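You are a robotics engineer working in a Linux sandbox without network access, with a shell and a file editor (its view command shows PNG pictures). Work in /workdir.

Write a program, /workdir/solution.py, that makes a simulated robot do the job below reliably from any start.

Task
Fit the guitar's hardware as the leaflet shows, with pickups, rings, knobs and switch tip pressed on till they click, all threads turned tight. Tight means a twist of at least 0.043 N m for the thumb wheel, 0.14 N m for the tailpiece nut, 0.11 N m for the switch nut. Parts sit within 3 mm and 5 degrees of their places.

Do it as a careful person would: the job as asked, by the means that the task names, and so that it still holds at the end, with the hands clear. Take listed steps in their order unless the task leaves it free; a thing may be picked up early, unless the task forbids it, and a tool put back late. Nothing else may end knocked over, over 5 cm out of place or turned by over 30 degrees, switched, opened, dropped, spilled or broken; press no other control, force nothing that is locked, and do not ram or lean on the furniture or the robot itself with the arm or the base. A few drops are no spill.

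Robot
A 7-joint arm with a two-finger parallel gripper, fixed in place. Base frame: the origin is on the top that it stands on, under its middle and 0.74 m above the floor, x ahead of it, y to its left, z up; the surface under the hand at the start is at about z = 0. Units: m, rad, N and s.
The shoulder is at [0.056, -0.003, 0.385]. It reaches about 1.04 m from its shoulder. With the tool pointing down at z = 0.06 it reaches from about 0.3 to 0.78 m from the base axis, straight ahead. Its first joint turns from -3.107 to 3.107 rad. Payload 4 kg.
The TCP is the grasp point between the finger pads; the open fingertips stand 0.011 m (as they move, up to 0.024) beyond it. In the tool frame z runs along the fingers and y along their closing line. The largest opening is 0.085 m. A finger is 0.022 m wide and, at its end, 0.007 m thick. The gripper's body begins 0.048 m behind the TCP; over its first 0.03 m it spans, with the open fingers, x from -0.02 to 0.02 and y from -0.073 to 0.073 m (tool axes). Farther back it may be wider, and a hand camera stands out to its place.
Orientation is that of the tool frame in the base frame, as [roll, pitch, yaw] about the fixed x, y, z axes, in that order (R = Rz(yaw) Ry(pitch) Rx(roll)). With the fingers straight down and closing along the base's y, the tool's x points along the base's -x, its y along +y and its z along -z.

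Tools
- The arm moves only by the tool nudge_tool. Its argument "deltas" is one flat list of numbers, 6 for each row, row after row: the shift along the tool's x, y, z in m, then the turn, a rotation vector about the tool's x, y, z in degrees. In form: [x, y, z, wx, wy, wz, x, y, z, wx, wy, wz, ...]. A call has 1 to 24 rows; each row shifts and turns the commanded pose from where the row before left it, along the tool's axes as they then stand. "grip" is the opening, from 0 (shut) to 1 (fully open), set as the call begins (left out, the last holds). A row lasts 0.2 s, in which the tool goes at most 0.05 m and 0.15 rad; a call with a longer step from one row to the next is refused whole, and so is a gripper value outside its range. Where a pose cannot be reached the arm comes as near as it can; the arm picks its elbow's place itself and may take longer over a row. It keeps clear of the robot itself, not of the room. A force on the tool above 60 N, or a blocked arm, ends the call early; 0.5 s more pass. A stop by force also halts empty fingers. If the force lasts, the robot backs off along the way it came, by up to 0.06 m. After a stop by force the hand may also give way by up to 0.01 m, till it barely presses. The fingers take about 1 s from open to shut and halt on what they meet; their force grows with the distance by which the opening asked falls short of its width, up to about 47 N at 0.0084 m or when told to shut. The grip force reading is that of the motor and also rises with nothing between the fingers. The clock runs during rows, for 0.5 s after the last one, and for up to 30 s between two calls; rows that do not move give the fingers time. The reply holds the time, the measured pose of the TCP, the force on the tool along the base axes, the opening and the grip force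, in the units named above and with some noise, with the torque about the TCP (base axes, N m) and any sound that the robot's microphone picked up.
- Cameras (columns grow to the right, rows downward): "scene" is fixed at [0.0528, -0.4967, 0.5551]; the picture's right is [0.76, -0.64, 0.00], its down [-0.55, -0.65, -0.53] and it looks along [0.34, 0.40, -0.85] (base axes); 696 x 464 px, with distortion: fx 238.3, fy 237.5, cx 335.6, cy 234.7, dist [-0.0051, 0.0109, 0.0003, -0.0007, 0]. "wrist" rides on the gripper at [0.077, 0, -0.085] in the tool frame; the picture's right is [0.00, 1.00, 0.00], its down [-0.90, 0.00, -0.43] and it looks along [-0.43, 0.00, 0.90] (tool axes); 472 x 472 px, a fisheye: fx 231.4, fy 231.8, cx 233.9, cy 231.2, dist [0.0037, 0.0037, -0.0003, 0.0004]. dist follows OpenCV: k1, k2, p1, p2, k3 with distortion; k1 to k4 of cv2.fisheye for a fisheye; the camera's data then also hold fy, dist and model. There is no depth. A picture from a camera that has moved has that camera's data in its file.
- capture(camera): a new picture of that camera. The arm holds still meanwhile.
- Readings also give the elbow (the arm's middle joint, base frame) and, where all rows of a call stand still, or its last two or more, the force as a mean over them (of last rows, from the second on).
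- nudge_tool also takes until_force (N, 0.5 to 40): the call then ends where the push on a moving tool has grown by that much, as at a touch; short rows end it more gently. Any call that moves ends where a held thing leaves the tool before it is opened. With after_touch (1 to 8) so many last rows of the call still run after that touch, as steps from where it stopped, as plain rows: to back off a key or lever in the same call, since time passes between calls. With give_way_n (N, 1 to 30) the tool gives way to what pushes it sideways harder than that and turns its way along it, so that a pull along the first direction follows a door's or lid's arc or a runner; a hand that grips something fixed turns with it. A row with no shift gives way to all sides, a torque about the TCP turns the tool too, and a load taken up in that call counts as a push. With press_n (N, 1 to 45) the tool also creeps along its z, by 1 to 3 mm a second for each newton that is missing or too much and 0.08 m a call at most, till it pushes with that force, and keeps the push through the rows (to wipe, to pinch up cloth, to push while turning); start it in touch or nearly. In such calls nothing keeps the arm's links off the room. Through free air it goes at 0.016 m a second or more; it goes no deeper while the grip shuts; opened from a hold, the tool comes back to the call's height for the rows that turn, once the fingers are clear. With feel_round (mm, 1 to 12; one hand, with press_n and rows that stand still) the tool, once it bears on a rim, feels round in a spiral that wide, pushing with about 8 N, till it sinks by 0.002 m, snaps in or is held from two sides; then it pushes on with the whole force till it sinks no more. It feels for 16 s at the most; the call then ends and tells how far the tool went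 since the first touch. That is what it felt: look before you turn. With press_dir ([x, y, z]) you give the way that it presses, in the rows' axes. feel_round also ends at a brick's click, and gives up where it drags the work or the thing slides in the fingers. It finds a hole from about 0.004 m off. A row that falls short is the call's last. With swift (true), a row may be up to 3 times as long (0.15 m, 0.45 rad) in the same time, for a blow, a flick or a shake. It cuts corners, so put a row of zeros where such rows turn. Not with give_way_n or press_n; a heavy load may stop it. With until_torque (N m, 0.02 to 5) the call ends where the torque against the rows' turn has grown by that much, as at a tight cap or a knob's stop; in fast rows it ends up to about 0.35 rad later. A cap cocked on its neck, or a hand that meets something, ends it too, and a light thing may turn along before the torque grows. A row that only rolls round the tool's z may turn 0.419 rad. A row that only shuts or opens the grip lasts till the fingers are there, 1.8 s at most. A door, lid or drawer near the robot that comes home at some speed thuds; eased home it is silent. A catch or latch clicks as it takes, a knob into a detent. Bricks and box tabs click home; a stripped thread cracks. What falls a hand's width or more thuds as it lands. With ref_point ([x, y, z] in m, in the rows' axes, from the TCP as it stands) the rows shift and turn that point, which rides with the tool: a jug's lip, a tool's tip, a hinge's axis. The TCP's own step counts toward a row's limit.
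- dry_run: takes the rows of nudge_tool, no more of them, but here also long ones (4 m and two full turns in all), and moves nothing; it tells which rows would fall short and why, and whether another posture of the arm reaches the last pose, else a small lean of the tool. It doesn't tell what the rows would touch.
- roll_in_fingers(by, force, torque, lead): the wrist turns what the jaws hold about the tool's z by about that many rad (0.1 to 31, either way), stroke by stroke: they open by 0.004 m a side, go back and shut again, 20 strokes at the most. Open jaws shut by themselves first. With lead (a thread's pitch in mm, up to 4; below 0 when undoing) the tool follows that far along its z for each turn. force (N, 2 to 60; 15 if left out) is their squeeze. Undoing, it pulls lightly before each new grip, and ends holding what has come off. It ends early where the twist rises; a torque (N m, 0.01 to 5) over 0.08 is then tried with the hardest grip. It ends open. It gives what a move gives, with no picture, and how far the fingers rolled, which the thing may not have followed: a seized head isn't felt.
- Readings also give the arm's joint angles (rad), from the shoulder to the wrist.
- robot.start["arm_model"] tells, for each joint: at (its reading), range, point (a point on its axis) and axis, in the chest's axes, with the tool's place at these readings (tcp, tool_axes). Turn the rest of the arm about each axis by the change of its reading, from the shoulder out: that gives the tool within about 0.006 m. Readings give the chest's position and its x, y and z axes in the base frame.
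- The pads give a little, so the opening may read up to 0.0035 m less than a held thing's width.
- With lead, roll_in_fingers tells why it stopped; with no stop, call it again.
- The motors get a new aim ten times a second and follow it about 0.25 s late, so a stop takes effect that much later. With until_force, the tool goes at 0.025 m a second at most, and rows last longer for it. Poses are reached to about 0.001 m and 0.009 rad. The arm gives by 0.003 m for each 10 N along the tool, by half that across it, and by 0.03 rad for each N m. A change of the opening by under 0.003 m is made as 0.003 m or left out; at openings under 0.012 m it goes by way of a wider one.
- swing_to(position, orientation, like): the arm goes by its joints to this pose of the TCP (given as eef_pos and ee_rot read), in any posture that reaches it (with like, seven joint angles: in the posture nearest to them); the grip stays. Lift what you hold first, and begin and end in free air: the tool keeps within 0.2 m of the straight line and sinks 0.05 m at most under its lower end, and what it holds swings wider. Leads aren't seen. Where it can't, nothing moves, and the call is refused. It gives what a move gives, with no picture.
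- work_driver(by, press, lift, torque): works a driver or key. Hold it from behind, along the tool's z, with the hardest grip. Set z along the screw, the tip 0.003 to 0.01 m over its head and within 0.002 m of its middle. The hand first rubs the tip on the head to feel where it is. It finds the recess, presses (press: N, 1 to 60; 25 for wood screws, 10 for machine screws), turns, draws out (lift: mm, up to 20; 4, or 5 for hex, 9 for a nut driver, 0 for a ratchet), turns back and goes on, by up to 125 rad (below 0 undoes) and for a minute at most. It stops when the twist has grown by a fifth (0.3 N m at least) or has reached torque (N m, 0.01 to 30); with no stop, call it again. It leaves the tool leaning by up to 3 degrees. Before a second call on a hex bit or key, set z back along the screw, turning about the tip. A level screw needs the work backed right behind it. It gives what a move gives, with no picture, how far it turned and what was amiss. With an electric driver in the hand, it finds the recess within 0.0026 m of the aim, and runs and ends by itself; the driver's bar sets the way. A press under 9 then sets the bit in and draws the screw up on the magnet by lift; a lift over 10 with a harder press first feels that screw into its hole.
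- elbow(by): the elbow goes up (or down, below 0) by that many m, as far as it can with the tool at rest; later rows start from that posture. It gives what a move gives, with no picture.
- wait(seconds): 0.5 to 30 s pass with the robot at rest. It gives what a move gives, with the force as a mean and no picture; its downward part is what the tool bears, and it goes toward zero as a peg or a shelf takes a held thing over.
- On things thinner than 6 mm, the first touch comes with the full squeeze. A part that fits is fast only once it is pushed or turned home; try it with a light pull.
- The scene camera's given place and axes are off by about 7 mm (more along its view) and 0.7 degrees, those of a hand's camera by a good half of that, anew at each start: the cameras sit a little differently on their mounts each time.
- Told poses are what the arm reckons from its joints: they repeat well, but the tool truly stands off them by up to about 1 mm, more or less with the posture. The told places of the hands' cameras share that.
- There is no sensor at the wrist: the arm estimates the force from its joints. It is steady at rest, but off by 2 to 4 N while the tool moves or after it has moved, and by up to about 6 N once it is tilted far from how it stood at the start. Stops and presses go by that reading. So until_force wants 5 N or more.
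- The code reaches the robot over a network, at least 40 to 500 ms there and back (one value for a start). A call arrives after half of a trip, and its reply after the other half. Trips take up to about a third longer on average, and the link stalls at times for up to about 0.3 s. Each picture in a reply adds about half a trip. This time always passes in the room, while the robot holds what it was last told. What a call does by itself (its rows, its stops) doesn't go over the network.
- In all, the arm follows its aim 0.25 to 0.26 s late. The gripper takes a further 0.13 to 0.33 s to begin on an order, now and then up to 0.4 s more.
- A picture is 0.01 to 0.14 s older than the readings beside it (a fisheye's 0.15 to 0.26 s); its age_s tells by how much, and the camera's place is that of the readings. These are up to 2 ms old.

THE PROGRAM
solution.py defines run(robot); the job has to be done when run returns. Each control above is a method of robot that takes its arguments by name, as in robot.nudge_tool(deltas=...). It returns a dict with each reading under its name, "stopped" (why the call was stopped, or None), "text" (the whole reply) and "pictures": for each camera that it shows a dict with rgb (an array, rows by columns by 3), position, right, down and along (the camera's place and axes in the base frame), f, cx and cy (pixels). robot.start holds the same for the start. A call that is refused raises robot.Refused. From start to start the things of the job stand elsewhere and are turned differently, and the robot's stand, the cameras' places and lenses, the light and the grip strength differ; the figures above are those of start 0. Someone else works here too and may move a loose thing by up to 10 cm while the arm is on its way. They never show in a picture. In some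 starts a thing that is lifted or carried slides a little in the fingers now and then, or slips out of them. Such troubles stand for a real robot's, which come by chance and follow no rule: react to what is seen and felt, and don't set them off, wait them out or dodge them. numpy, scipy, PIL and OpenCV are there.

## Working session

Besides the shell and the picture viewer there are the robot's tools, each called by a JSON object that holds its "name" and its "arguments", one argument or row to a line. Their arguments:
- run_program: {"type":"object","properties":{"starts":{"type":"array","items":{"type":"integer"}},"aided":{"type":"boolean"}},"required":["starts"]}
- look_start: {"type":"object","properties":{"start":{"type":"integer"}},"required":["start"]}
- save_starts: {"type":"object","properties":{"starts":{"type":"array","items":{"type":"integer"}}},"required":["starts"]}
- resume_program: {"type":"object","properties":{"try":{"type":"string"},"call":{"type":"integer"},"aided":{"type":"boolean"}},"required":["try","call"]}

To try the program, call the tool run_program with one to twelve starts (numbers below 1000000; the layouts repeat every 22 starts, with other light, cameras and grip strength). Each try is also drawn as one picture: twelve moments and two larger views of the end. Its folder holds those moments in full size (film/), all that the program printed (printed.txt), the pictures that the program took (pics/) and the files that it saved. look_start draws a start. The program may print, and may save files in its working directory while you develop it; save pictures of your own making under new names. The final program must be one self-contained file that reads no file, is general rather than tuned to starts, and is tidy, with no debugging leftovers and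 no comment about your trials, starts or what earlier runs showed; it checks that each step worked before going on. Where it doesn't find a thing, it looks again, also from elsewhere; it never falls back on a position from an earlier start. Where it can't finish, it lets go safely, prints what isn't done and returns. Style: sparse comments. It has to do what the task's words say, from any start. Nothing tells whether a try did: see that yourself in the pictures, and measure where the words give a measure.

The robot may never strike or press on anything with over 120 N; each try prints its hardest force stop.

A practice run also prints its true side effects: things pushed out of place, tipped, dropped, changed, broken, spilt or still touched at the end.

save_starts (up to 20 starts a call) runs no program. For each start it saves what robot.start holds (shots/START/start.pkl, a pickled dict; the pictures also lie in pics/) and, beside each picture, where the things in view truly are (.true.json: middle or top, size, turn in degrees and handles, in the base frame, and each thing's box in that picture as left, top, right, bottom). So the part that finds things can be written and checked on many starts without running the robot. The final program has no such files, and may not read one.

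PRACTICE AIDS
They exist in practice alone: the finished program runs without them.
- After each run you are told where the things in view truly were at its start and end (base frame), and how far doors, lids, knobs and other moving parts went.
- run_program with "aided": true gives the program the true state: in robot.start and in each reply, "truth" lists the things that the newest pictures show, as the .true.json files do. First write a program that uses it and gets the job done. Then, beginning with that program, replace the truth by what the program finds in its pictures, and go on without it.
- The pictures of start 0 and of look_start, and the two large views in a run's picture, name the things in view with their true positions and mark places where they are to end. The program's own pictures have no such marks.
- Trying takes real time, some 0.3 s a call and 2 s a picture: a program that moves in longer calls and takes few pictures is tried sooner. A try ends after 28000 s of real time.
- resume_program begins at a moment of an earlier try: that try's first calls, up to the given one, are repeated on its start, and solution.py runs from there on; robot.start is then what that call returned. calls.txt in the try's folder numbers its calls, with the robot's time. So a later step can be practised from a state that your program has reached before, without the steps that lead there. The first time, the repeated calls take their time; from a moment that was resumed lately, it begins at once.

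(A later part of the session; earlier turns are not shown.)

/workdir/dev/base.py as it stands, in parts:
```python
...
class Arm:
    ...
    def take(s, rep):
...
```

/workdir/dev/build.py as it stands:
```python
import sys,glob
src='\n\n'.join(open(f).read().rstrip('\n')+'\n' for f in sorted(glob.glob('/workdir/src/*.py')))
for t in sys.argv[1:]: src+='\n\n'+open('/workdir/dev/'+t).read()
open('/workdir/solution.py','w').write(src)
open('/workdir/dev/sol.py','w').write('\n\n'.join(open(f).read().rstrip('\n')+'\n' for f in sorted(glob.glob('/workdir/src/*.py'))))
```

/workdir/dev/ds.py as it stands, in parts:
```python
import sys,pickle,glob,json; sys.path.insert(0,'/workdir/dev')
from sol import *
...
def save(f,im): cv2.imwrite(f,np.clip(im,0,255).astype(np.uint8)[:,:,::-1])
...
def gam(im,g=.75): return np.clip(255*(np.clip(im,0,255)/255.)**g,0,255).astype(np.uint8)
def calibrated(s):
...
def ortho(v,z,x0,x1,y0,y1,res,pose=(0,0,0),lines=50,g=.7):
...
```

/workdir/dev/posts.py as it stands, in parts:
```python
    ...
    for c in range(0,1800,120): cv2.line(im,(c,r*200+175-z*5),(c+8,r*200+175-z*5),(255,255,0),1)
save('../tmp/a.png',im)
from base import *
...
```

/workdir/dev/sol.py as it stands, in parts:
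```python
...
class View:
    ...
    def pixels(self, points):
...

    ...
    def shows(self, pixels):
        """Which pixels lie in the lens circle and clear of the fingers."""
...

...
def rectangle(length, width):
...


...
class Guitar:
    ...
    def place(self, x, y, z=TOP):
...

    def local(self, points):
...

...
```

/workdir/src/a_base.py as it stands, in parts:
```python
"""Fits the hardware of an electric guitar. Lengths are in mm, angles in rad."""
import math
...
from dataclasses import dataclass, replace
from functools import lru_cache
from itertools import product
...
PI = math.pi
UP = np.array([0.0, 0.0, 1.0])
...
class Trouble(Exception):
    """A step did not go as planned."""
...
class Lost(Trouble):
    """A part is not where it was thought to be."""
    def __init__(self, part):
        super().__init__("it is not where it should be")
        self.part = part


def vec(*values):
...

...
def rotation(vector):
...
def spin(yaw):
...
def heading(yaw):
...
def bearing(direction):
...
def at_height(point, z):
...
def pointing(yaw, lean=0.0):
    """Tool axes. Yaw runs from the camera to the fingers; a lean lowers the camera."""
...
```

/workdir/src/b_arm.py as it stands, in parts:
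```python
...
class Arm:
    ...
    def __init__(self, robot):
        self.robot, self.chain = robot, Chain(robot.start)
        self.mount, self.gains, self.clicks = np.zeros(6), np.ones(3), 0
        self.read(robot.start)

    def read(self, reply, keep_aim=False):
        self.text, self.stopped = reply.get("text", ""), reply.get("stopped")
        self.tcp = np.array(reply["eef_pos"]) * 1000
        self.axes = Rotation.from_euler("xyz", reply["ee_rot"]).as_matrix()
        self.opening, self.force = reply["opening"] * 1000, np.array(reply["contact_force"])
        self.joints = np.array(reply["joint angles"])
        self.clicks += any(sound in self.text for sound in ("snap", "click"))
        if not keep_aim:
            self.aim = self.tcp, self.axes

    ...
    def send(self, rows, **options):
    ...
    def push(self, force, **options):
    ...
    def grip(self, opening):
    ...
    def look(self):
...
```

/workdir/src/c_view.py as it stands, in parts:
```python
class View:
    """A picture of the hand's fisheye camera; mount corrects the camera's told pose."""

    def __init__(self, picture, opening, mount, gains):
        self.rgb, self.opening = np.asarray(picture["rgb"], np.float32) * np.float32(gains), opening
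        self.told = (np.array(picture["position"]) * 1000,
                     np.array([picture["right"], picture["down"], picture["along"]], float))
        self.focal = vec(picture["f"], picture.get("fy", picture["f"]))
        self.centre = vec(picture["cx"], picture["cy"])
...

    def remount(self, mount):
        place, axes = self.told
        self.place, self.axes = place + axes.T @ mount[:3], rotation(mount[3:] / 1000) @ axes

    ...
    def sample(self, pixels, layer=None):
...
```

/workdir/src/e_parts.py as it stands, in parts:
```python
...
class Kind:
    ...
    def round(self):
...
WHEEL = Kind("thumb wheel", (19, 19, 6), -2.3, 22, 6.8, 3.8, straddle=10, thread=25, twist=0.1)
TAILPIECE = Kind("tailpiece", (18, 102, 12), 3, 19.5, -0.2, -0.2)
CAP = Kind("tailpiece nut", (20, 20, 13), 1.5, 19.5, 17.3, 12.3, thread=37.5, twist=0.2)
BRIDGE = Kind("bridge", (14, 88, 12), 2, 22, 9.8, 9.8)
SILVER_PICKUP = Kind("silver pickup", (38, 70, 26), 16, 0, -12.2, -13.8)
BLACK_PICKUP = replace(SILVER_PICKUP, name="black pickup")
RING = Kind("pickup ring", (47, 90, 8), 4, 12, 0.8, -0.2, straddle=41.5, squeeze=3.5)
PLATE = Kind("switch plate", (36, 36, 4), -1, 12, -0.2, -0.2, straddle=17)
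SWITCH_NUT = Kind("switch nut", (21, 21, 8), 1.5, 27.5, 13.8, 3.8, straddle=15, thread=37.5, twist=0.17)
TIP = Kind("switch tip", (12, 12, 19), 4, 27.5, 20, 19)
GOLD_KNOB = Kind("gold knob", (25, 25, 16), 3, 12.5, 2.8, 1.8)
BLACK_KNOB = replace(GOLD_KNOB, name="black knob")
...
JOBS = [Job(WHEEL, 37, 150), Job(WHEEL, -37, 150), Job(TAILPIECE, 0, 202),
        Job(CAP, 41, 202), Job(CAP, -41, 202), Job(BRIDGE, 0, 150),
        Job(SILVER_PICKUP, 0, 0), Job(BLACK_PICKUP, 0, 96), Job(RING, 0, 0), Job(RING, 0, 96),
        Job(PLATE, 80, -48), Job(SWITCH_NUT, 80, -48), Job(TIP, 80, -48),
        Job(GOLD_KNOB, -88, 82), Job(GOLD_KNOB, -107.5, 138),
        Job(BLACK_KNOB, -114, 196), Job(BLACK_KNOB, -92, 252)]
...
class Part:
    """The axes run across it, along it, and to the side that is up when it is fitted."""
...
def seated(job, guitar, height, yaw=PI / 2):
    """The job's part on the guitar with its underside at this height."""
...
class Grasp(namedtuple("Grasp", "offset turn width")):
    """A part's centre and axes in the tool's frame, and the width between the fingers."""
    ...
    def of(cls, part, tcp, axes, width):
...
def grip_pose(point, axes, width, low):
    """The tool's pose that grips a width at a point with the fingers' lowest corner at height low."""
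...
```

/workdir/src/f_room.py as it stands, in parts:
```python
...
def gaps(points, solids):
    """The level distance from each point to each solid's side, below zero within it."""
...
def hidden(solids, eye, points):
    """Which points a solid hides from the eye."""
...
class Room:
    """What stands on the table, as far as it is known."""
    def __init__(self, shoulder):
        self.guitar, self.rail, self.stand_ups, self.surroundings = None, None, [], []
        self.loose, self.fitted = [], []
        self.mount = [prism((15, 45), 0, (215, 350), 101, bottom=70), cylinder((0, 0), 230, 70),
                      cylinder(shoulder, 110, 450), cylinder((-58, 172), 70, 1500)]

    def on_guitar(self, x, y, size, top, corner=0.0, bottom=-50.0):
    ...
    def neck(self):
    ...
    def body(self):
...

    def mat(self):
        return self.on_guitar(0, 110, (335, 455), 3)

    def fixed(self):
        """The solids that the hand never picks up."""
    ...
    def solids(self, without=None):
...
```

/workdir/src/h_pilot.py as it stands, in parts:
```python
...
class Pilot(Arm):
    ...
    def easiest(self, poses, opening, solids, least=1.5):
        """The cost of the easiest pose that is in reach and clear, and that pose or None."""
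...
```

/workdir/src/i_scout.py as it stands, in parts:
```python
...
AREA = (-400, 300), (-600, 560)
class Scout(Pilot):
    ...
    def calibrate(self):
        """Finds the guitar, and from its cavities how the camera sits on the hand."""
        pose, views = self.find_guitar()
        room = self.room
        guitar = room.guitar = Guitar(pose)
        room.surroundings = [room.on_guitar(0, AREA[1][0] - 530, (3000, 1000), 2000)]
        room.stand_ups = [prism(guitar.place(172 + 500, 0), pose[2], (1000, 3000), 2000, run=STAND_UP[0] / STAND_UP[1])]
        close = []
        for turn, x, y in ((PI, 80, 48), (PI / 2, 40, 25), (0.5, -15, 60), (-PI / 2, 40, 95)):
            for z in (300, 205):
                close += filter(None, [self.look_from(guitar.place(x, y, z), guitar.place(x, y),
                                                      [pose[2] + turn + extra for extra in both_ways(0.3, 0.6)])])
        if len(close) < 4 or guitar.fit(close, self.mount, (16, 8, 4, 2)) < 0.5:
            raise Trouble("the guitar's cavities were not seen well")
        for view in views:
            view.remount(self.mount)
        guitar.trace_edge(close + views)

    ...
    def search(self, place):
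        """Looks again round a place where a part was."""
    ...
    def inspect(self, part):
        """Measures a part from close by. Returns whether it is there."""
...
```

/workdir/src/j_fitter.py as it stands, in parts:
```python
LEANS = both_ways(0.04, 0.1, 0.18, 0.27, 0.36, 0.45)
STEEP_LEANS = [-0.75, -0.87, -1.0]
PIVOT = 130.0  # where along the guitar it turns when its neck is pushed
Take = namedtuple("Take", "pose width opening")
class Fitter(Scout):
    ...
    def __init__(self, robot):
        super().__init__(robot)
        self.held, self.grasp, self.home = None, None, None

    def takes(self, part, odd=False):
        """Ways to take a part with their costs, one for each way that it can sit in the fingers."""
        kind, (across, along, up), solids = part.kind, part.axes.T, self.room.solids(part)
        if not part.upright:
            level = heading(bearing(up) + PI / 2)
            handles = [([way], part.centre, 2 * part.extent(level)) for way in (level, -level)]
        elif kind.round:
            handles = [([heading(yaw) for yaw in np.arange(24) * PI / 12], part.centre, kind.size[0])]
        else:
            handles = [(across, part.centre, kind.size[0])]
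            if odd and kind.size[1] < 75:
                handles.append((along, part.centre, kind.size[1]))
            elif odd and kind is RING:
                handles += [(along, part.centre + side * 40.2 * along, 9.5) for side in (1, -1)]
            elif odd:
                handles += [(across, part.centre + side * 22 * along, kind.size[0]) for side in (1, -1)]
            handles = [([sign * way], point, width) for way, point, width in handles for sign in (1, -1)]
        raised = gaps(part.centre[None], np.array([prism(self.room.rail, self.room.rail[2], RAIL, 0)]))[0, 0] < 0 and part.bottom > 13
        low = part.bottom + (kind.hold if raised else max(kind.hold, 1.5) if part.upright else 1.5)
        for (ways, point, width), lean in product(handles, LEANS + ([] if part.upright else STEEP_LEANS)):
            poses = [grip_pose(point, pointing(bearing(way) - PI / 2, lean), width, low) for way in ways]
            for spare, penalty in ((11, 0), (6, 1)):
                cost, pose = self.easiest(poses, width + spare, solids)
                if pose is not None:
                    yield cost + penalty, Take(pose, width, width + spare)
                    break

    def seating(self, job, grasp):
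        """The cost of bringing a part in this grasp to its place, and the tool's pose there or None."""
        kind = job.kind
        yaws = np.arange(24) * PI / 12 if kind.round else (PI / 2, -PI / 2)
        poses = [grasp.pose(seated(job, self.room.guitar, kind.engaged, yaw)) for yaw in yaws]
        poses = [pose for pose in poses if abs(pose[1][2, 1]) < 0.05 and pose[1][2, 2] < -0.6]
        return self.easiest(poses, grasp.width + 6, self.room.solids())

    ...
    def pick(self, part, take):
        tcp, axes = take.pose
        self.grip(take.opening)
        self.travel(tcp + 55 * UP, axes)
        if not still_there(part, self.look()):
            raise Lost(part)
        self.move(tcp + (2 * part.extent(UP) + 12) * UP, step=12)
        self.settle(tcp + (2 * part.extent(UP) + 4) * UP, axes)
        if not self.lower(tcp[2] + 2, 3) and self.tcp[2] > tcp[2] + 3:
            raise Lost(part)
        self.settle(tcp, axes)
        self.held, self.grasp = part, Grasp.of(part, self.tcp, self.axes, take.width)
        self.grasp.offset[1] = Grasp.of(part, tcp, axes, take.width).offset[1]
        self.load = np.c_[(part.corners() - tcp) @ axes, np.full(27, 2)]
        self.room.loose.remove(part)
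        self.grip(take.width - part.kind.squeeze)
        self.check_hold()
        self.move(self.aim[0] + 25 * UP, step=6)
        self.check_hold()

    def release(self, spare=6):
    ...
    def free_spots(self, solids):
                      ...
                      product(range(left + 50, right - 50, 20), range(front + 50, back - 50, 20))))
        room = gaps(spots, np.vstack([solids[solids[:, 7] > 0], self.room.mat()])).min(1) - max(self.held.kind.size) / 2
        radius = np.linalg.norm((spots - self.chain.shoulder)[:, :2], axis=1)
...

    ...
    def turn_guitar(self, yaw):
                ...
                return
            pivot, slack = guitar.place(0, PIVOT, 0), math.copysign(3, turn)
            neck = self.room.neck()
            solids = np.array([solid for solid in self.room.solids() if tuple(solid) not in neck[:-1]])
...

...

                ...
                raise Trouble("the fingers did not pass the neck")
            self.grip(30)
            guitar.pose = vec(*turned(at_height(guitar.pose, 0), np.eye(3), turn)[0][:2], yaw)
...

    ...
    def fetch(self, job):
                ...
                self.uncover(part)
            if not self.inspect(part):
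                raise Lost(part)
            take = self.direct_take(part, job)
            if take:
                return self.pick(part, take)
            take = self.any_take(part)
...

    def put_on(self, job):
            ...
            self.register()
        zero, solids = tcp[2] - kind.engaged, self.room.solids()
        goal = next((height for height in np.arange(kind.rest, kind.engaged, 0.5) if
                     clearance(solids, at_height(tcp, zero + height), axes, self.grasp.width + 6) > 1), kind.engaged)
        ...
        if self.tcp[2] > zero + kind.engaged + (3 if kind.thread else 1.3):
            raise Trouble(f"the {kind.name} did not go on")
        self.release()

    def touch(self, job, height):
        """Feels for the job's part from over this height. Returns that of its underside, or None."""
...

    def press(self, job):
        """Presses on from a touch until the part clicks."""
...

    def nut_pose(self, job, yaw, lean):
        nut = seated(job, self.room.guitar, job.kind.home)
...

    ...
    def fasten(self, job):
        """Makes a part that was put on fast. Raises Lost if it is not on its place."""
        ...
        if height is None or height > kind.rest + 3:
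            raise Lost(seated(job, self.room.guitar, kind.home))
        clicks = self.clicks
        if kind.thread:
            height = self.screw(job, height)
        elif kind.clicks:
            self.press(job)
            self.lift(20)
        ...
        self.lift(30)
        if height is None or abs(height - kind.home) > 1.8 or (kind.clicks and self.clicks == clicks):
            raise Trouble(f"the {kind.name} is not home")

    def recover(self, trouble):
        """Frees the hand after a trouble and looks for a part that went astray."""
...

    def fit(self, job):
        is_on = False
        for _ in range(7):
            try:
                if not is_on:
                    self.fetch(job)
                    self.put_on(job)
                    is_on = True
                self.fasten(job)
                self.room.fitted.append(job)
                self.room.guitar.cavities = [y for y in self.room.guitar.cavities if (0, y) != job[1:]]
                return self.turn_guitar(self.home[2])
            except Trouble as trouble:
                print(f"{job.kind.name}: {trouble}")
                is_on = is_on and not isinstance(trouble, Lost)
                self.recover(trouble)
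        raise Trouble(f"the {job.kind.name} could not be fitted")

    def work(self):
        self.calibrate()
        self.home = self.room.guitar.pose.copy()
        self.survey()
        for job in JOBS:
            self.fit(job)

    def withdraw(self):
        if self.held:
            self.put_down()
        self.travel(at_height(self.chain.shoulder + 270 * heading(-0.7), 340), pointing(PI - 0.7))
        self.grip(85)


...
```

```bash
cd /workdir; python - <<'EOF'
s=open('src/j_fitter.py').read()
def rep(a,b):
    global s
    assert s.count(a)==1,(a,s.count(a)); s=s.replace(a,b)
a=s.index("        raised = gaps("); b=s.index("    def seating")
s=s[:a]+'''        heights = sorted({kind.hold, max(kind.hold, 1.5)}) if part.upright else [1.5]
        for (ways, point, width), lean in product(handles, LEANS + ([] if part.upright else STEEP_LEANS)):
            for height, spare in product(heights, (11, 6)):
                poses = [grip_pose(point, pointing(bearing(way) - PI / 2, lean), width, part.bottom + height)
                         for way in ways]
                cost, pose = self.easiest(poses, width + spare, solids)
                if pose is not None:
                    yield cost + (spare < 11), Take(pose, width, width + spare)
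                    break

'''+s[b:]
rep("self.held, self.grasp, self.home = None, None, None","self.held = self.grasp = self.placed = self.home = None")
rep("Grasp.of(part, self.tcp, self.axes, take.width)\n        self.grasp.offset[1] = Grasp.of(part, tcp, axes, take.width).offset[1]","Grasp.of(part, tcp, axes, take.width)")
rep("np.vstack([solids[solids[:, 7] > 0], self.room.mat()])","solids")
rep("pivot, slack = guitar.place(0, PIVOT, 0), math.copysign(3, turn)\n            neck = self.room.neck()","pivot, neck = guitar.place(0, PIVOT, 0), self.room.neck()")
rep("self.grip(30)","self.grip(42)")
rep('''            if not self.inspect(part):
                raise Lost(part)
''','''            if not self.inspect(part):
                self.room.doubts.append(part)
                self.search(part.centre)
                continue
''')
rep('''        zero, solids = tcp[2] - kind.engaged, self.room.solids()
''','''        zero, solids, self.clicked = tcp[2] - kind.engaged, self.room.solids(), False
''')
rep('''            raise Trouble(f"the {kind.name} did not go on")
        self.release()
''','''            raise Trouble(f"the {kind.name} did not go on")
        self.placed = job
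        self.release()
''')
a=s.index("    def press("); b=s.index("    def nut_pose")
s=s[:a]+'''    def press(self):
        """Presses on from a touch until the part clicks."""
        for force in (15, 25, 35, 45):
            if not self.clicked:
                self.push(force)
        for _ in range(3):
            if not self.clicked and self.force[2] < 53:
                self.send([[*(-self.axes[2] / 1000), 0, 0, 0], self.STILL])

'''+s[b:]
rep('''            raise Lost(seated(job, self.room.guitar, kind.home))
        clicks = self.clicks
''','''            self.placed = None
            raise Lost(seated(job, self.room.guitar, kind.home))
''')
rep("self.press(job)","self.press()")
rep("(kind.clicks and self.clicks == clicks)","(kind.clicks and not self.clicked)")
a=s.index("    def fit("); b=s.index("    def withdraw")
s=s[:a]+'''    def fit(self, job):
        if self.placed != job:
            self.fetch(job)
            self.put_on(job)
        self.fasten(job)
        self.room.fitted.append(job)
        self.room.guitar.cavities = [y for y in self.room.guitar.cavities if (0, y) != job[1:]]

    def insist(self, step, *arguments):
        trouble = None
        for _ in range(8):
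            try:
                if trouble:
                    self.recover(trouble)
                return step(*arguments)
            except Trouble as error:
                print(f"Trying again: {error}")
                trouble = error
        raise trouble

    def work(self):
        self.insist(self.calibrate)
        self.home = self.room.guitar.pose.copy()
        self.insist(self.survey)
        for job in JOBS:
            self.insist(self.fit, job)
            self.insist(self.turn_guitar, self.home[2])

'''+s[b:]
open('src/j_fitter.py','w').write(s)
s=open('src/b_arm.py').read()
rep("self.mount, self.gains, self.clicks = np.zeros(6), np.ones(3), 0","self.mount, self.gains, self.clicked = np.zeros(6), np.ones(3), False")
rep('self.clicks += any(sound in self.text for sound in ("snap", "click"))','self.clicked |= any(sound in self.text for sound in ("snap", "click"))')
open('src/b_arm.py','w').write(s)
s=open('src/a_base.py').read()
rep('super().__init__("it is not where it should be")','super().__init__(f"the {part.kind.name} is not where it should be")')
open('src/a_base.py','w').write(s)
s=open('src/f_room.py').read()
rep("self.loose, self.fitted = [], []","self.loose, self.doubts, self.fitted = [], [], []")
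rep('''    def mat(self):
        return self.on_guitar(0, 110, (335, 455), 3)

''','')
open('src/f_room.py','w').write(s)
s=open('src/i_scout.py').read()
rep("room.surroundings = [room.on_guitar(0, AREA[1][0] - 530, (3000, 1000), 2000)]","room.surroundings = [room.on_guitar(0, 110, (335, 455), 3),\n                             room.on_guitar(0, AREA[1][0] - 530, (3000, 1000), 2000)]")
open('src/i_scout.py','w').write(s)
EOF
python dev/build.py; cat > /tmp/a.py <<'EOF'
import sys; sys.path.insert(0,'/workdir/dev')
from ds import *
ims=[]
for s in (2,3,5,8):
    d=calibrated(s); G=d['G']
    for t in d['truth']:
        if t['name'] in('guitar leaflet','guitar plan','electric guitar','switch tip') : print(s,t['name'],G.local(np.array(t['centre'])*1000),t['yaw'],t['tilt'],t['size'])
    print({t['name'] for t in d['truth']})
    t=[t for t in d['truth'] if t['name']=='switch tip'][0]; c=np.array(t['centre'])*1000
    V=sorted([e['view'] for e in d['data'] if e['view'].shows(e['view'].pixels(c))],key=lambda v:np.linalg.norm(v.place-c))[:7]
    for v in V:
        im=ortho(v,c[2],c[0]-25,c[0]+25,c[1]-25,c[1]+25,.2,lines=0); cv2.putText(im,str((v.place-c).round().astype(int)),(2,12),0,.45,(0,0,255)); ims.append(im[:250,:250])
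save('tmp/a.png',np.vstack([np.hstack(ims[i:i+7]) for i in range(0,28,7)]))
EOF
python /tmp/a.py
```

```text
{'tone knob', 'switch nut', 'switch plate', 'tailpiece nut', 'guitar pickup', 'guitar bridge', 'thumb wheel', 'pickup ring', 'volume knob', 'guitar tailpiece'}Traceback (most recent call last):
  File "/tmp/a.py", line 9, in <module>
    t=[t for t in d['truth'] if t['name']=='switch tip'][0]; c=np.array(t['centre'])*1000
      ~~~~~~~~~~~~~~~~~~~~~~~~~~~~~~~~~~~~~~~~~~~~~~~~~~^^^
IndexError: list index out of range
```

View /workdir/tmp/a.png

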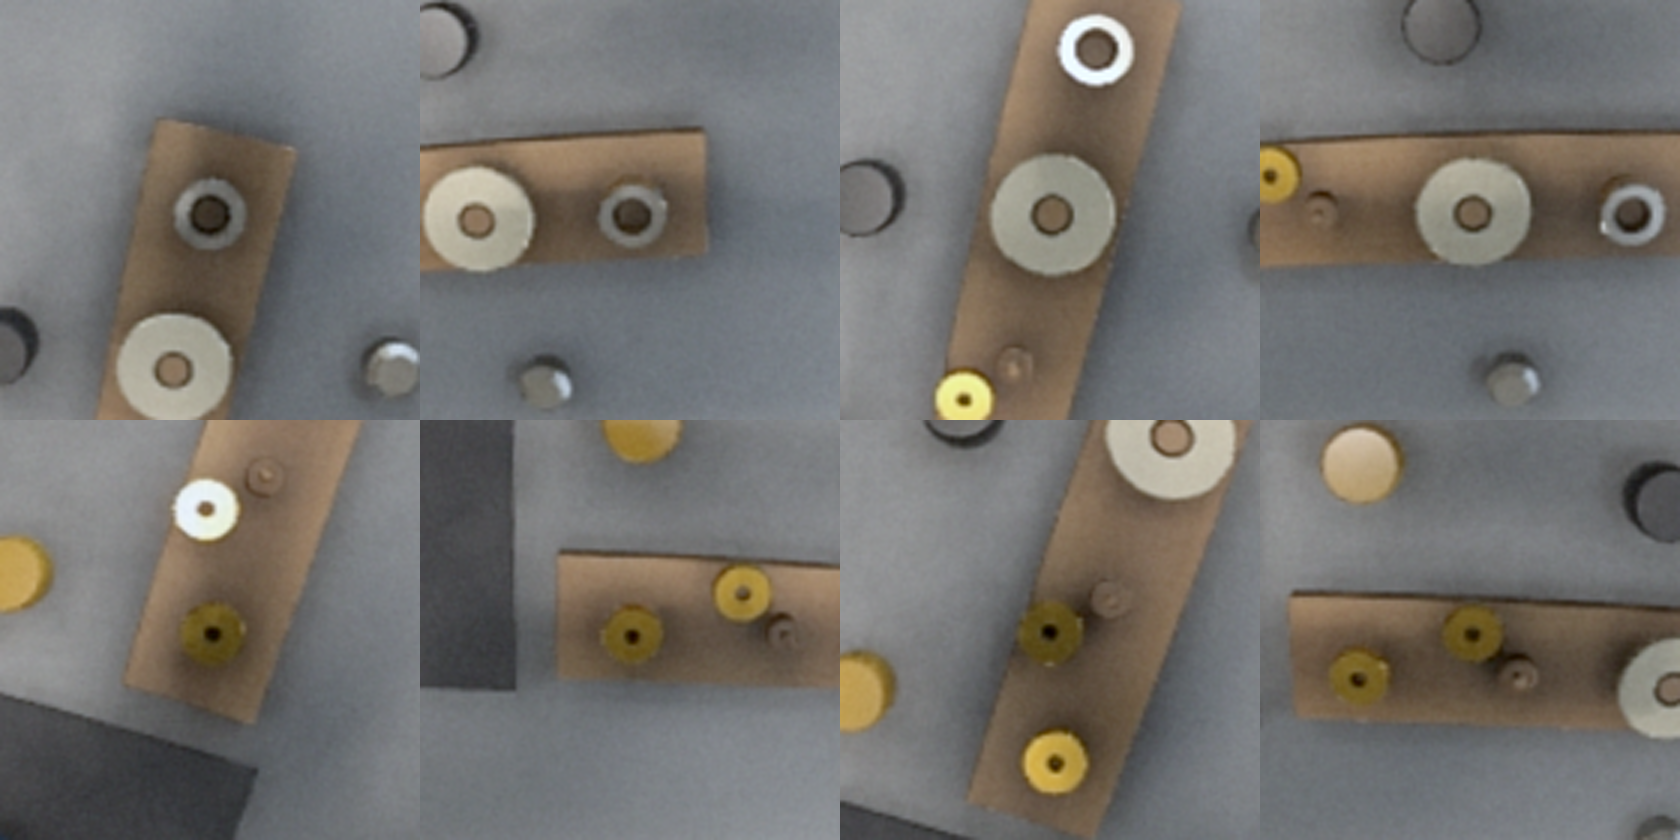

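```bash
cd /workdir; cat > /tmp/a.py <<'EOF'
import sys; sys.path.insert(0,'/workdir/dev')
from ds import *
rows={}
for s in (2,3,5,8):
    d=calibrated(s)
    for name in ('guitar bridge','guitar tailpiece','guitar pickup','pickup ring'):
        for e in [e for e in d['data'] if e['tag']=='close' and e['part']['name']==name][:4 if 'pickup'==name[-6:] else 2][::2 if 'pickup'==name[-6:] else 1]:
            c=np.array(e['part']['centre'])*1000; v=e['view']
            im=ortho(v,c[2]*2,-28,28,-56,56,.25,pose=(c[0],c[1],np.radians(e['part']['yaw'])),lines=0)
            rows.setdefault(name,[]).append(im)
save('tmp/a.png',np.vstack([np.hstack(r[i:i+4]) for r in rows.values() for i in (0,4) if len(r)>=i+4]))
EOF
python /tmp/a.py
```

```text
(no output)
```

View /workdir/tmp/a.png

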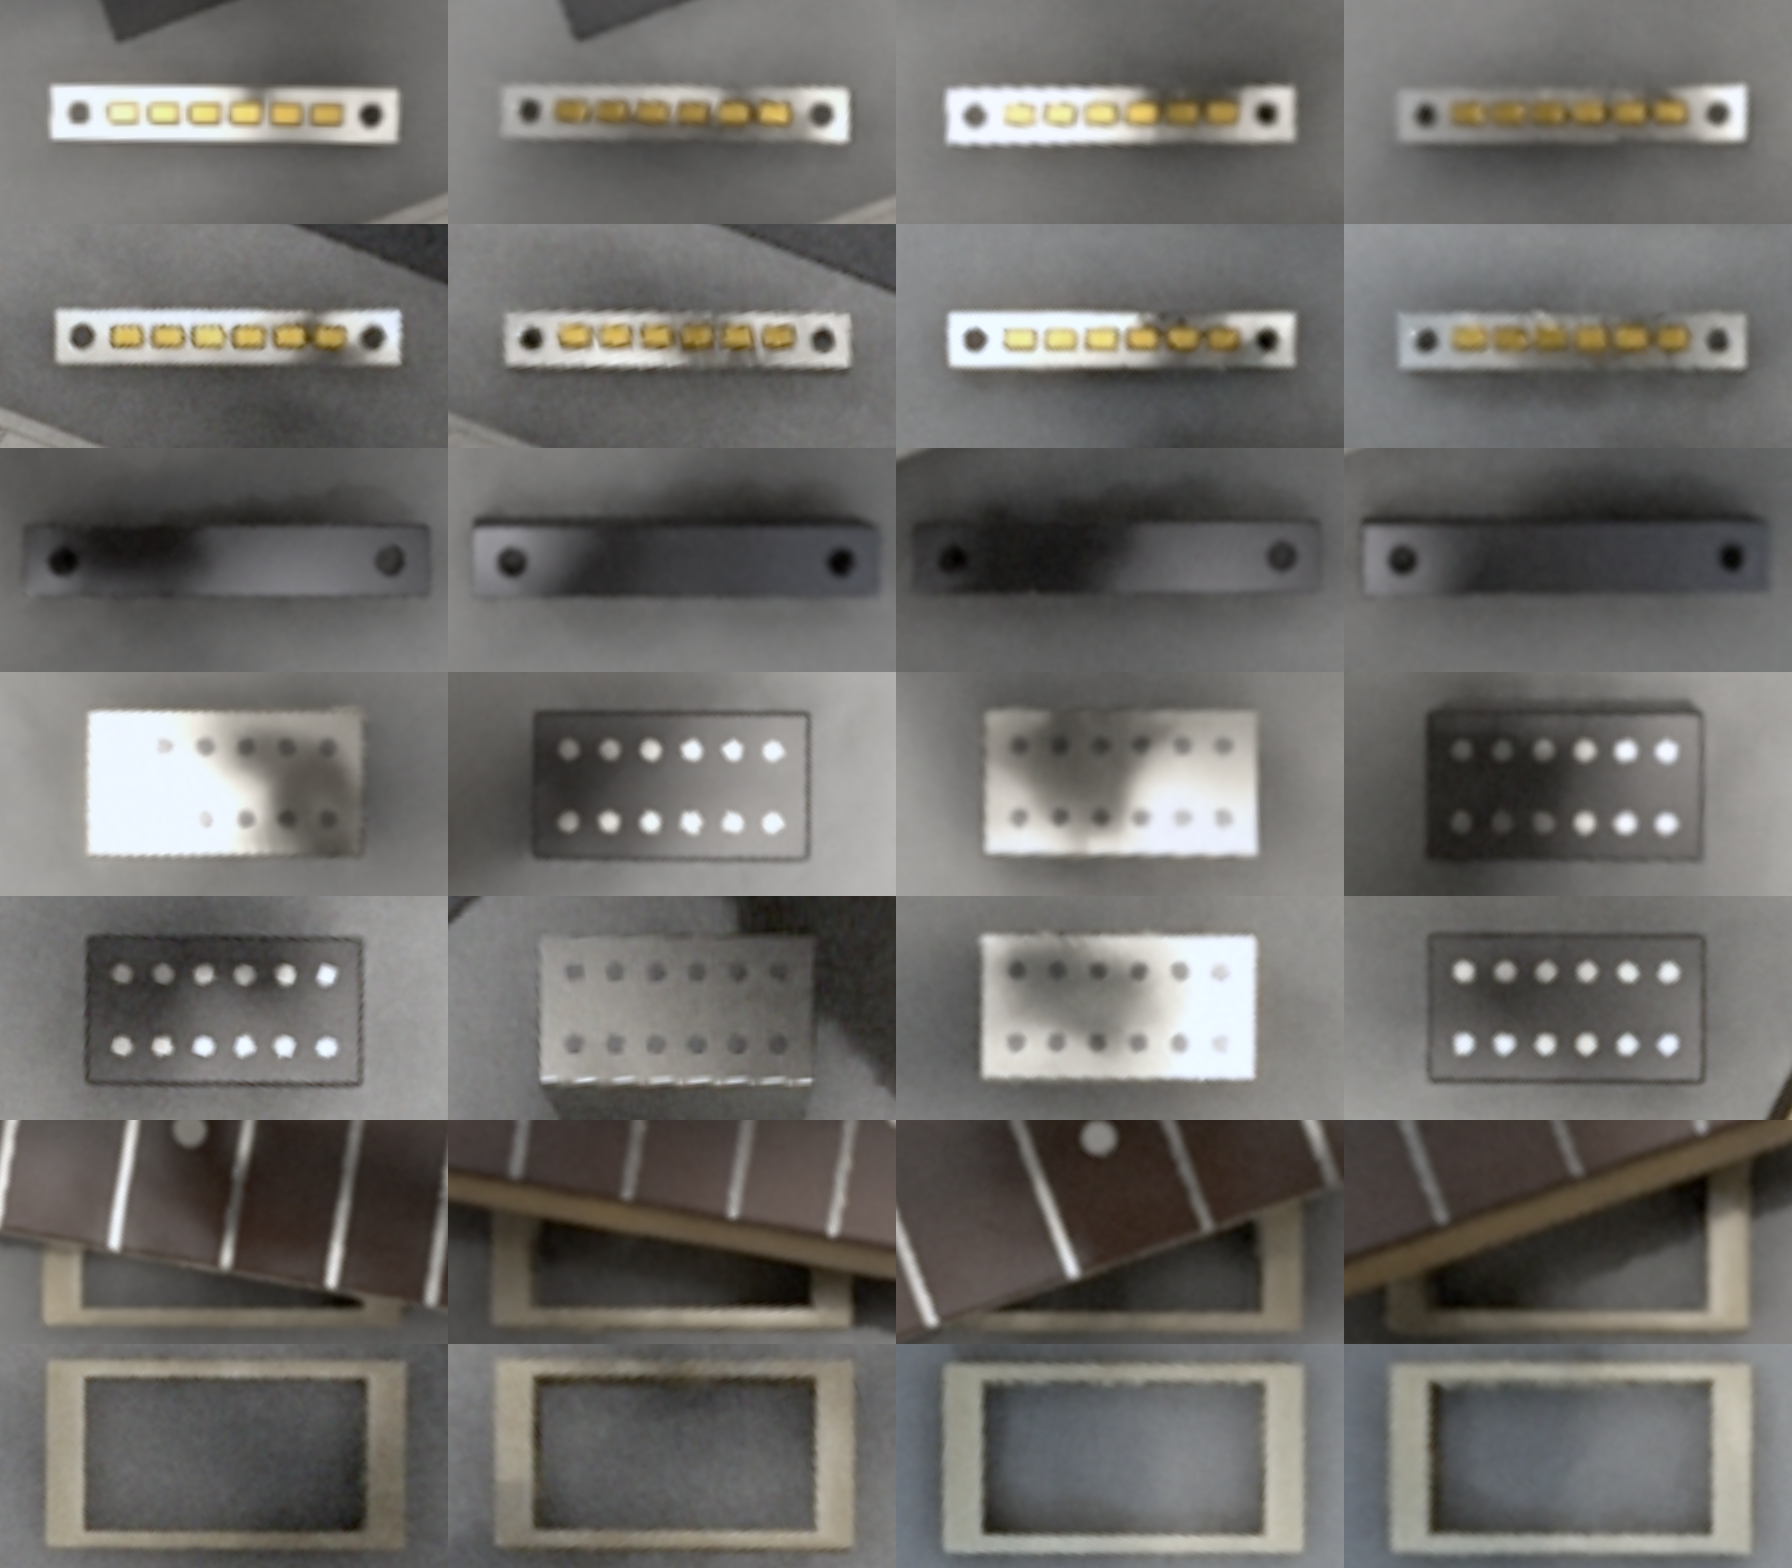

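```bash
cd /workdir; cat > /tmp/a.py <<'EOF'
import sys; sys.path.insert(0,'/workdir/dev')
from ds import *
rows={}
for s in (2,3,5,8):
    d=calibrated(s)
    for name in ('thumb wheel','tailpiece nut','switch nut','switch plate','volume knob','tone knob','switch tip'):
        for t in [t for t in d['truth'] if t['name']==name][:1]:
            c=np.array(t['centre'])*1000
            V=[e['view'] for e in d['data'] if e['view'].shows(e['view'].pixels(c))]
            def sl(v): return np.arccos((v.place-c)[2]/np.linalg.norm(v.place-c))
            for want in (0,.45,.75):
                v=min(V,key=lambda v:abs(sl(v)-want)*300+np.linalg.norm(v.place-c))
                im=ortho(v,t['foot_top_z'][1]*1000,c[0]-22,c[0]+22,c[1]-22,c[1]+22,.275,lines=0)[:160,:160].copy(); cv2.putText(im,'%d %d'%(np.degrees(sl(v)),np.linalg.norm(v.place-c)),(2,12),0,.4,(0,0,255))
                rows.setdefault(name,[]).append(im)
save('tmp/a.png',np.vstack([np.hstack((r+[r[0]*0]*12)[:12]) for r in rows.values()]))
EOF
python /tmp/a.py
```

```text
(no output)
```

View /workdir/tmp/a.png

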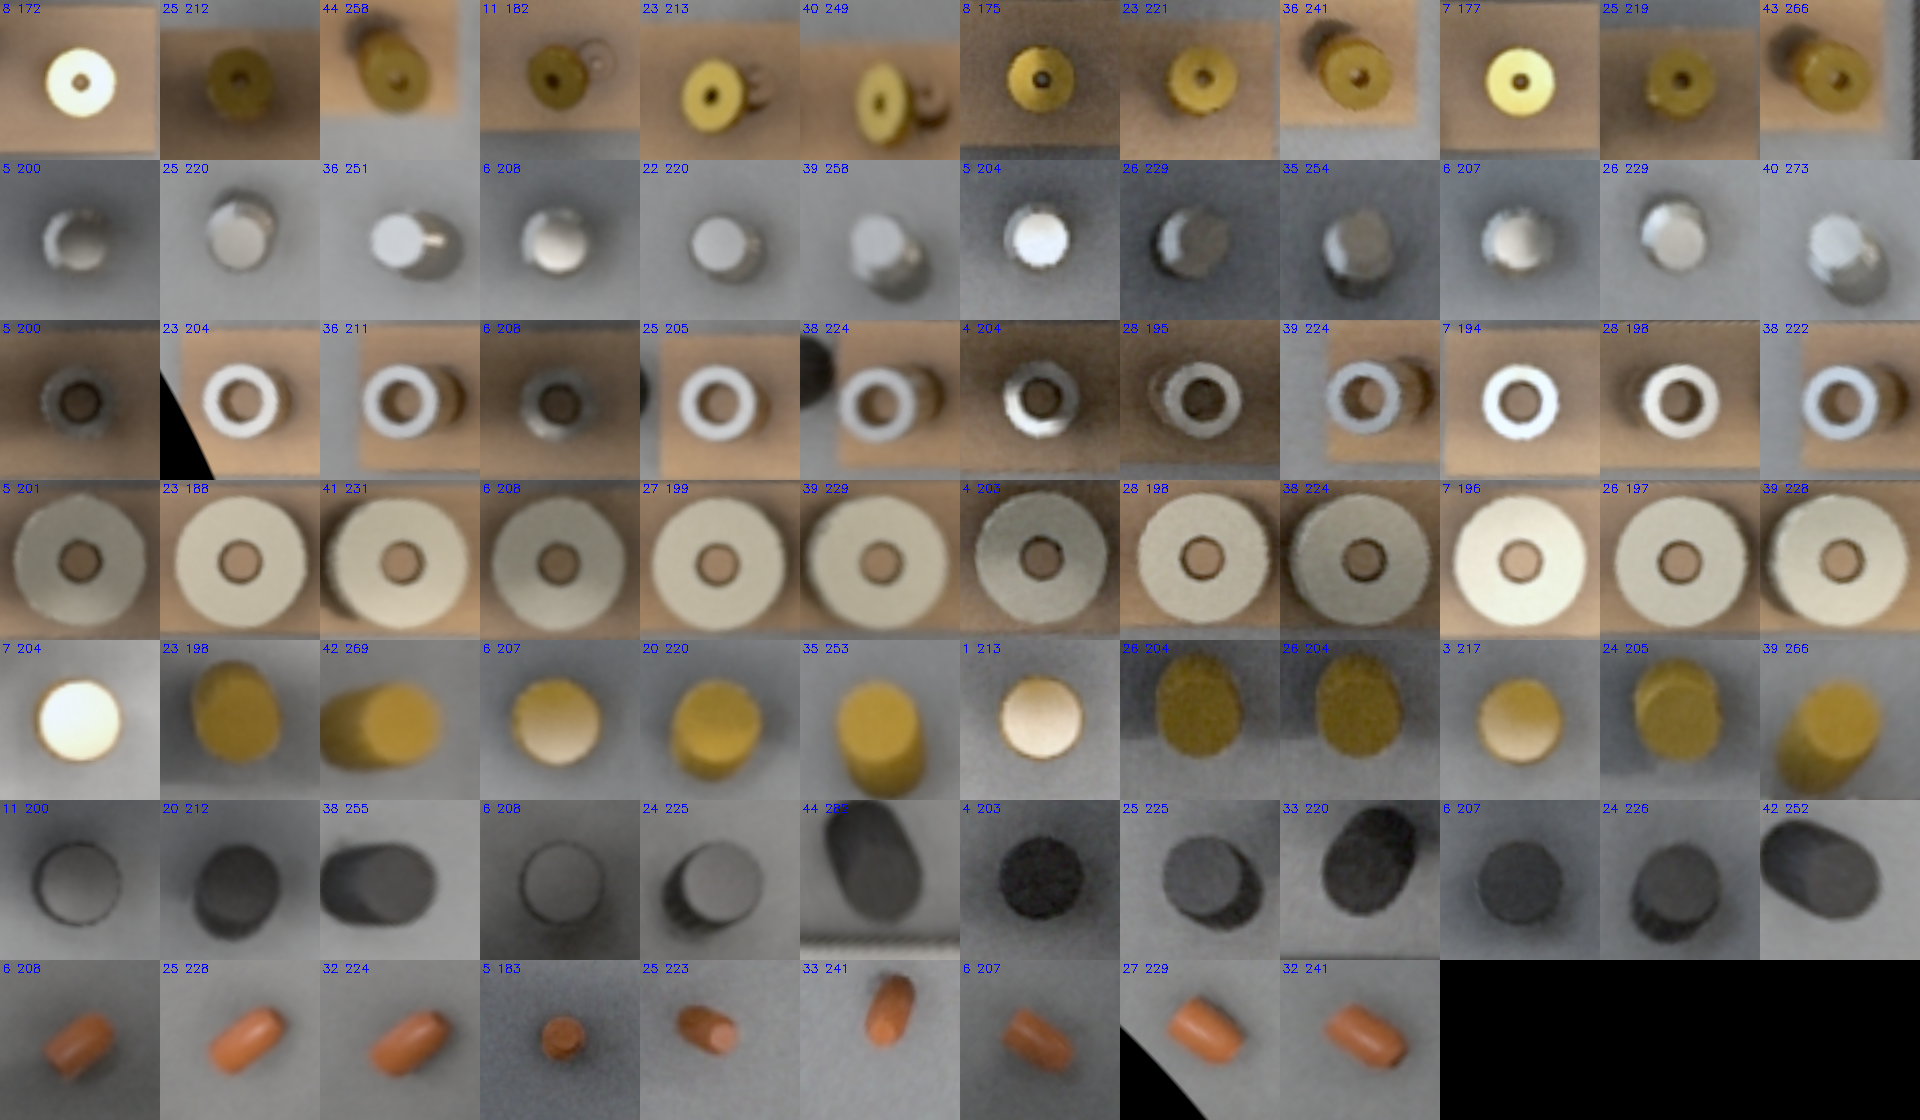

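```bash
cd /workdir; cat > src/g_vision.py <<'EOF'
# How the parts look: hue, lightness range, (inset, height) of their rims, and the marks
# (x, y, width, length) on their tops and undersides.
Look = namedtuple("Look", "hue light rims marks bores", defaults=((), ()))
GREY, CREAM, GOLD, ORANGE, WOOD = (0, 0), (0.012, 0.065), (0.09, 0.29), (0.29, 0.13), (0.11, 0.085)
POLES = [(x, y, 5, 5) for x in (-9, 9) for y in np.arange(-2.5, 3) * 10.25]
SADDLES = [(0, y, 5.5, 7.8) for y in np.arange(-2.5, 3) * 10.25]


def holes(diameter, *places):
    return [(0, y, diameter, diameter) for y in places or (0,)]


LOOKS = {
    WHEEL: Look(GOLD, (30, 255), [(0, 6)], holes(5.5), holes(5.5)),
    TAILPIECE: Look(GREY, (10, 90), [(0, 12)], holes(7.3, -41, 41), holes(7.3, -41, 41)),
    CAP: Look(GREY, (50, 255), [(0, 9.5), (2.5, 13)], (), holes(6.5)),
    BRIDGE: Look(GREY, (50, 255), [(0, 10)], holes(6.3, -37, 37) + SADDLES, holes(6.3, -37, 37)),
    SILVER_PICKUP: Look(GREY, (55, 255), [(0, 26)], POLES),
    BLACK_PICKUP: Look(GREY, (5, 70), [(0, 26)], POLES),
    RING: Look(CREAM, (50, 255), [(0, 8)], [(0, 0, 39, 71)], [(0, 0, 39, 71)]),
    PLATE: Look(CREAM, (60, 255), [(0, 4)], holes(12.5), holes(12.5)),
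    SWITCH_NUT: Look(GREY, (40, 255), [(0, 8)], holes(12), holes(12)),
    TIP: Look(ORANGE, (30, 200), [(0, 13), (2.3, 19)], (), holes(4.5)),
    GOLD_KNOB: Look(GOLD, (30, 255), [(1, 16)], (), holes(6.5)),
    BLACK_KNOB: Look(GREY, (5, 70), [(1, 16)], (), holes(6.5)),
}


def polygon(width, length, z):
    if width != length:
        return np.c_[rectangle(width, length), np.full(4, z)]
    count = 24 if width > 9 else 8
    return vec(*(at_height(heading(2 * PI * i / count) * width / 2, z) for i in range(count)))


@lru_cache(None)
def wire_model(kind):
    """Points on a part's edges, each with its tangent and the normals of the two faces that meet there."""
    (width, length, height), look, rows = kind.size, LOOKS[kind], []

    def add(starts, ends, ones, others):
        for start, end, one, other in zip(*np.broadcast_arrays(starts, ends, ones, others)):
            count = math.ceil(np.linalg.norm(end - start) / 4.8)
            rows.extend((start + (end - start) * (i + 0.5) / count, (end - start) / count, one, other)
                        for i in range(count))

    rims = [polygon(width - 2 * inset, length - 2 * inset, z - height / 2) for inset, z in [(0, 0)] + look.rims]
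    faces = [np.cross(np.roll(low, -1, 0) - low, high - low) for low, high in zip(rims, rims[1:])]
    faces = [-UP] + [face / np.linalg.norm(face, axis=1, keepdims=True) for face in faces] + [UP]
    for rim, below, above in zip(rims, faces, faces[1:]):
        add(rim, np.roll(rim, -1, 0), below, above)
    for low, high, face in zip(rims, rims[1:], faces[1:]):
        add(low, high, face, np.roll(face, 1, 0))
    for marks, rim, normal in ((look.marks, rims[-1], UP), (look.bores, rims[0], -UP)):
        for x, y, *size in marks:
            mark = polygon(*size, rim[0, 2]) + [x, y, 0]
            add(mark, np.roll(mark, -1, 0), normal, normal)
    return np.array(rows).transpose(1, 0, 2)


def visible_edges(part, view, solids):
    """The edge points that a view shows, the edges' directions in it, and their weights."""
    points, tangents, ones, others = wire_model(part.kind) @ part.axes.T
    sight = view.place - part.centre - points
    sight /= np.linalg.norm(sight, axis=1, keepdims=True)
    one, other, bend = (ones * sight).sum(1), (others * sight).sum(1), (ones * others).sum(1)
    inner = (np.minimum(one, other) > 0.15) * np.where(bend > 0.999, 1, 0.5 * (bend < 0.93))
    weights = np.where(one * other < 0, 1, inner)
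    points, tangents, weights = points[weights > 0], tangents[weights > 0], weights[weights > 0]
    pixels = view.pixels(points + part.centre)
    run = (view.pixels(points + part.centre + tangents) - pixels) @ [1, 1j]
    shown = view.shows(pixels) & ~hidden(solids, view.place, points + part.centre)
    weights = weights * np.abs(run) / (weights * np.abs(run)).sum()
    return points[shown], -np.exp(-2j * np.angle(run[shown])), weights[shown]


def align(part, views, solids, spread, rounds=9):
    """Moves a part's model onto the edges in the views. Returns it and how well it fits."""
    random, part, spread, score = np.random.default_rng(0), replace(part), vec(*spread), 0.0
    for step in range(rounds):
        if step % 3 == 0:
            models = [(view, *visible_edges(part, view, solids), part.axes) for view in views]
        tries = random.normal(size=(90, 6)) * spread * (np.arange(90) > 0)[:, None]
        scores, total = np.zeros(len(tries)), 0.25
        for view, points, directions, weights, axes in models:
            if len(points):
                points = points @ axes @ part.axes.T
                moved = part.centre + points + tries[:, None, :3] + np.cross(tries[:, None, 3:], points)
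                field = view.sample(view.pixels(moved), view.edges[step >= rounds // 3]) @ [1, 1j]
                scores += (field * directions).real @ weights
                total += weights.sum()
        best = tries[np.argsort(-scores)[:9]]
        mean = np.linspace(0.2, 0.0222, 9) @ best
        part.centre, part.axes = part.centre + mean[:3], rotation(mean[3:]) @ part.axes
        spread, score = 0.4 * spread + 0.6 * best.std(0), scores.max() / total
    return part, score


def hue_of(rgb):
    return -np.diff(rgb, axis=-1) / (rgb.sum(-1, keepdims=True) + 15)


def part_colours(part, views, solids):
    """The part's median colour in each view, taken just inside its edges."""
    points, tangents, ones, others = wire_model(part.kind)
    outer = (ones * others).sum(1) < 0.9
    points = np.vstack([(points + 2 * np.cross(normals, tangents) * sign / np.linalg.norm(tangents, axis=1)[:, None])[outer]
                        for normals, sign in ((ones, -1), (others, 1))]) @ part.axes.T + part.centre
    normals, colours = np.vstack([ones[outer], others[outer]]) @ part.axes.T, []
    for view in views:
        sight, pixels = view.place - points, view.pixels(points)
        seen = ((normals * sight).sum(1) > 0.3 * np.linalg.norm(sight, axis=1)) & view.shows(pixels)
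        seen &= ~hidden(solids, view.place, points)
        if seen.sum() > 4:
            colours.append(np.median(view.sample(pixels[None, seen])[0], 0))
    return np.array(colours).reshape(-1, 3)
EOF
python - <<'EOF'
s=open('/workdir/src/c_view.py').read()
s=s.replace('''class View:''','''def edge_field(rgb):
    """Edges as unit vectors at twice their normals' angles, fading where they are faint."""
    dx, dy = (cv2.Scharr(rgb, -1, *order) / 32 for order in ((1, 0), (0, 1)))
    energy = (dx * dx + dy * dy).mean(2)
    scale = 2 * cv2.GaussianBlur(energy, None, 1.5) + 3 * np.median(energy[energy > 0.01]) + 4
    field = np.dstack([(dx * dx - dy * dy).mean(2), 2 * (dx * dy).mean(2)]) / scale[..., None]
    return field / np.sqrt(np.linalg.norm(field, axis=2, keepdims=True) + 0.1)


class View:''')
s=s.replace('''    def remount(''','''    @cached_property
    def edges(self):
        field = edge_field(self.rgb)
        return cv2.GaussianBlur(field, None, 1.3), field

    def remount(''')
open('/workdir/src/c_view.py','w').write(s)
s=open('/workdir/src/a_base.py').read().replace("import lru_cache","import cached_property, lru_cache")
open('/workdir/src/a_base.py','w').write(s)
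EOF
cat >> dev/ds.py <<'EOF'
NAMES={'guitar bridge':BRIDGE,'guitar tailpiece':TAILPIECE,'switch plate':PLATE,'guitar pickup':SILVER_PICKUP,'pickup ring':RING,'thumb wheel':WHEEL,'tailpiece nut':CAP,'volume knob':GOLD_KNOB,'tone knob':BLACK_KNOB,'switch nut':SWITCH_NUT,'switch tip':TIP}
def true_part(t): return Part(NAMES[t['name']],np.array(t['centre'])*1000,spin(np.radians(t['yaw'])))
def room_of(d):
    r=Room(vec(60,0,385)); r.guitar=d['G']; return r
def overlay(part,v,solids,half=40,zoom=5):
    p=v.pixels(part.centre).round().astype(int); im=cv2.getRectSubPix(gam(v.rgb),(2*half+1,2*half+1),tuple(map(float,p)))
    im=cv2.resize(im,None,fx=zoom,fy=zoom,interpolation=cv2.INTER_CUBIC)
    for q in v.pixels(visible_edges(part,v,solids)[0]+part.centre): cv2.circle(im,tuple((((q-p+half+.5)*zoom-.5)*4).astype(int).tolist()),4,(255,0,0),-1,cv2.LINE_AA,2)
    return im
def tile(ims,n):
    ims=list(ims)+[ims[0]*0]*(-len(ims)%n); return np.vstack([np.hstack(ims[i:i+n]) for i in range(0,len(ims),n)])
EOF
python dev/build.py; cat > /tmp/a.py <<'EOF'
import sys,time; sys.path.insert(0,'/workdir/dev')
from ds import *
rng=np.random.default_rng(1); ims=[]; out=[]
for s in (2,3,5,8):
    d=calibrated(s); room=room_of(d); solids=np.array(room.neck()+room.body()+room.mount)
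    for t in d['truth']:
        if t['name'] not in NAMES or t['tilt']: continue
        p=true_part(t)
        V=sorted([e['view'] for e in d['data'] if e['view'].shows(e['view'].pixels(p.centre))],key=lambda v:np.linalg.norm(v.place-p.centre))[:4]
        q=replace(p,centre=p.centre+rng.normal(size=3)*[2,2,1]); t0=time.time()
        q,sc=align(q,V,solids,(3,3,2,0,0,0 if p.kind.round else .06),12)
        col=part_colours(q,V,solids)
        out.append('%-14s %d %s %5.1f sc %.2f  hue %s light %s  %.2fs'%(p.kind.name,s,q.centre-p.centre,np.degrees(bearing(q.axes[:,0]))-t['yaw'],sc,(np.median(hue_of(col),0)*100).round(),col.mean(1).round(),time.time()-t0))
        if s==8: ims.append(overlay(q,V[3],solids))
print('\n'.join(sorted(out)))
save('tmp/a.png',tile(ims,5))
EOF
python /tmp/a.py
```

```text
Traceback (most recent call last):
  File "/tmp/a.py", line 11, in <module>
    q,sc=align(q,V,solids,(3,3,2,0,0,0 if p.kind.round else .06),12)
         ~~~~~^^^^^^^^^^^^^^^^^^^^^^^^^^^^^^^^^^^^^^^^^^^^^^^^^^^^^^
  File "/workdir/dev/sol.py", line 766, in align
    models = [(view, *visible_edges(part, view, solids), part.axes) for view in views]
                      ~~~~~~~~~~~~~^^^^^^^^^^^^^^^^^^^^
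  File "/workdir/dev/sol.py", line 747, in visible_edges
    points, tangents, ones, others = wire_model(part.kind) @ part.axes.T
                                     ~~~~~~~~~~^^^^^^^^^^^
  File "/workdir/dev/sol.py", line 732, in wire_model
    faces = [np.cross(np.roll(low, -1, 0) - low, high - low) for low, high in zip(rims, rims[1:])]
                                                 ~~~~~^~~~~
ValueError: operands could not be broadcast together with shapes (8,3) (24,3) 
```

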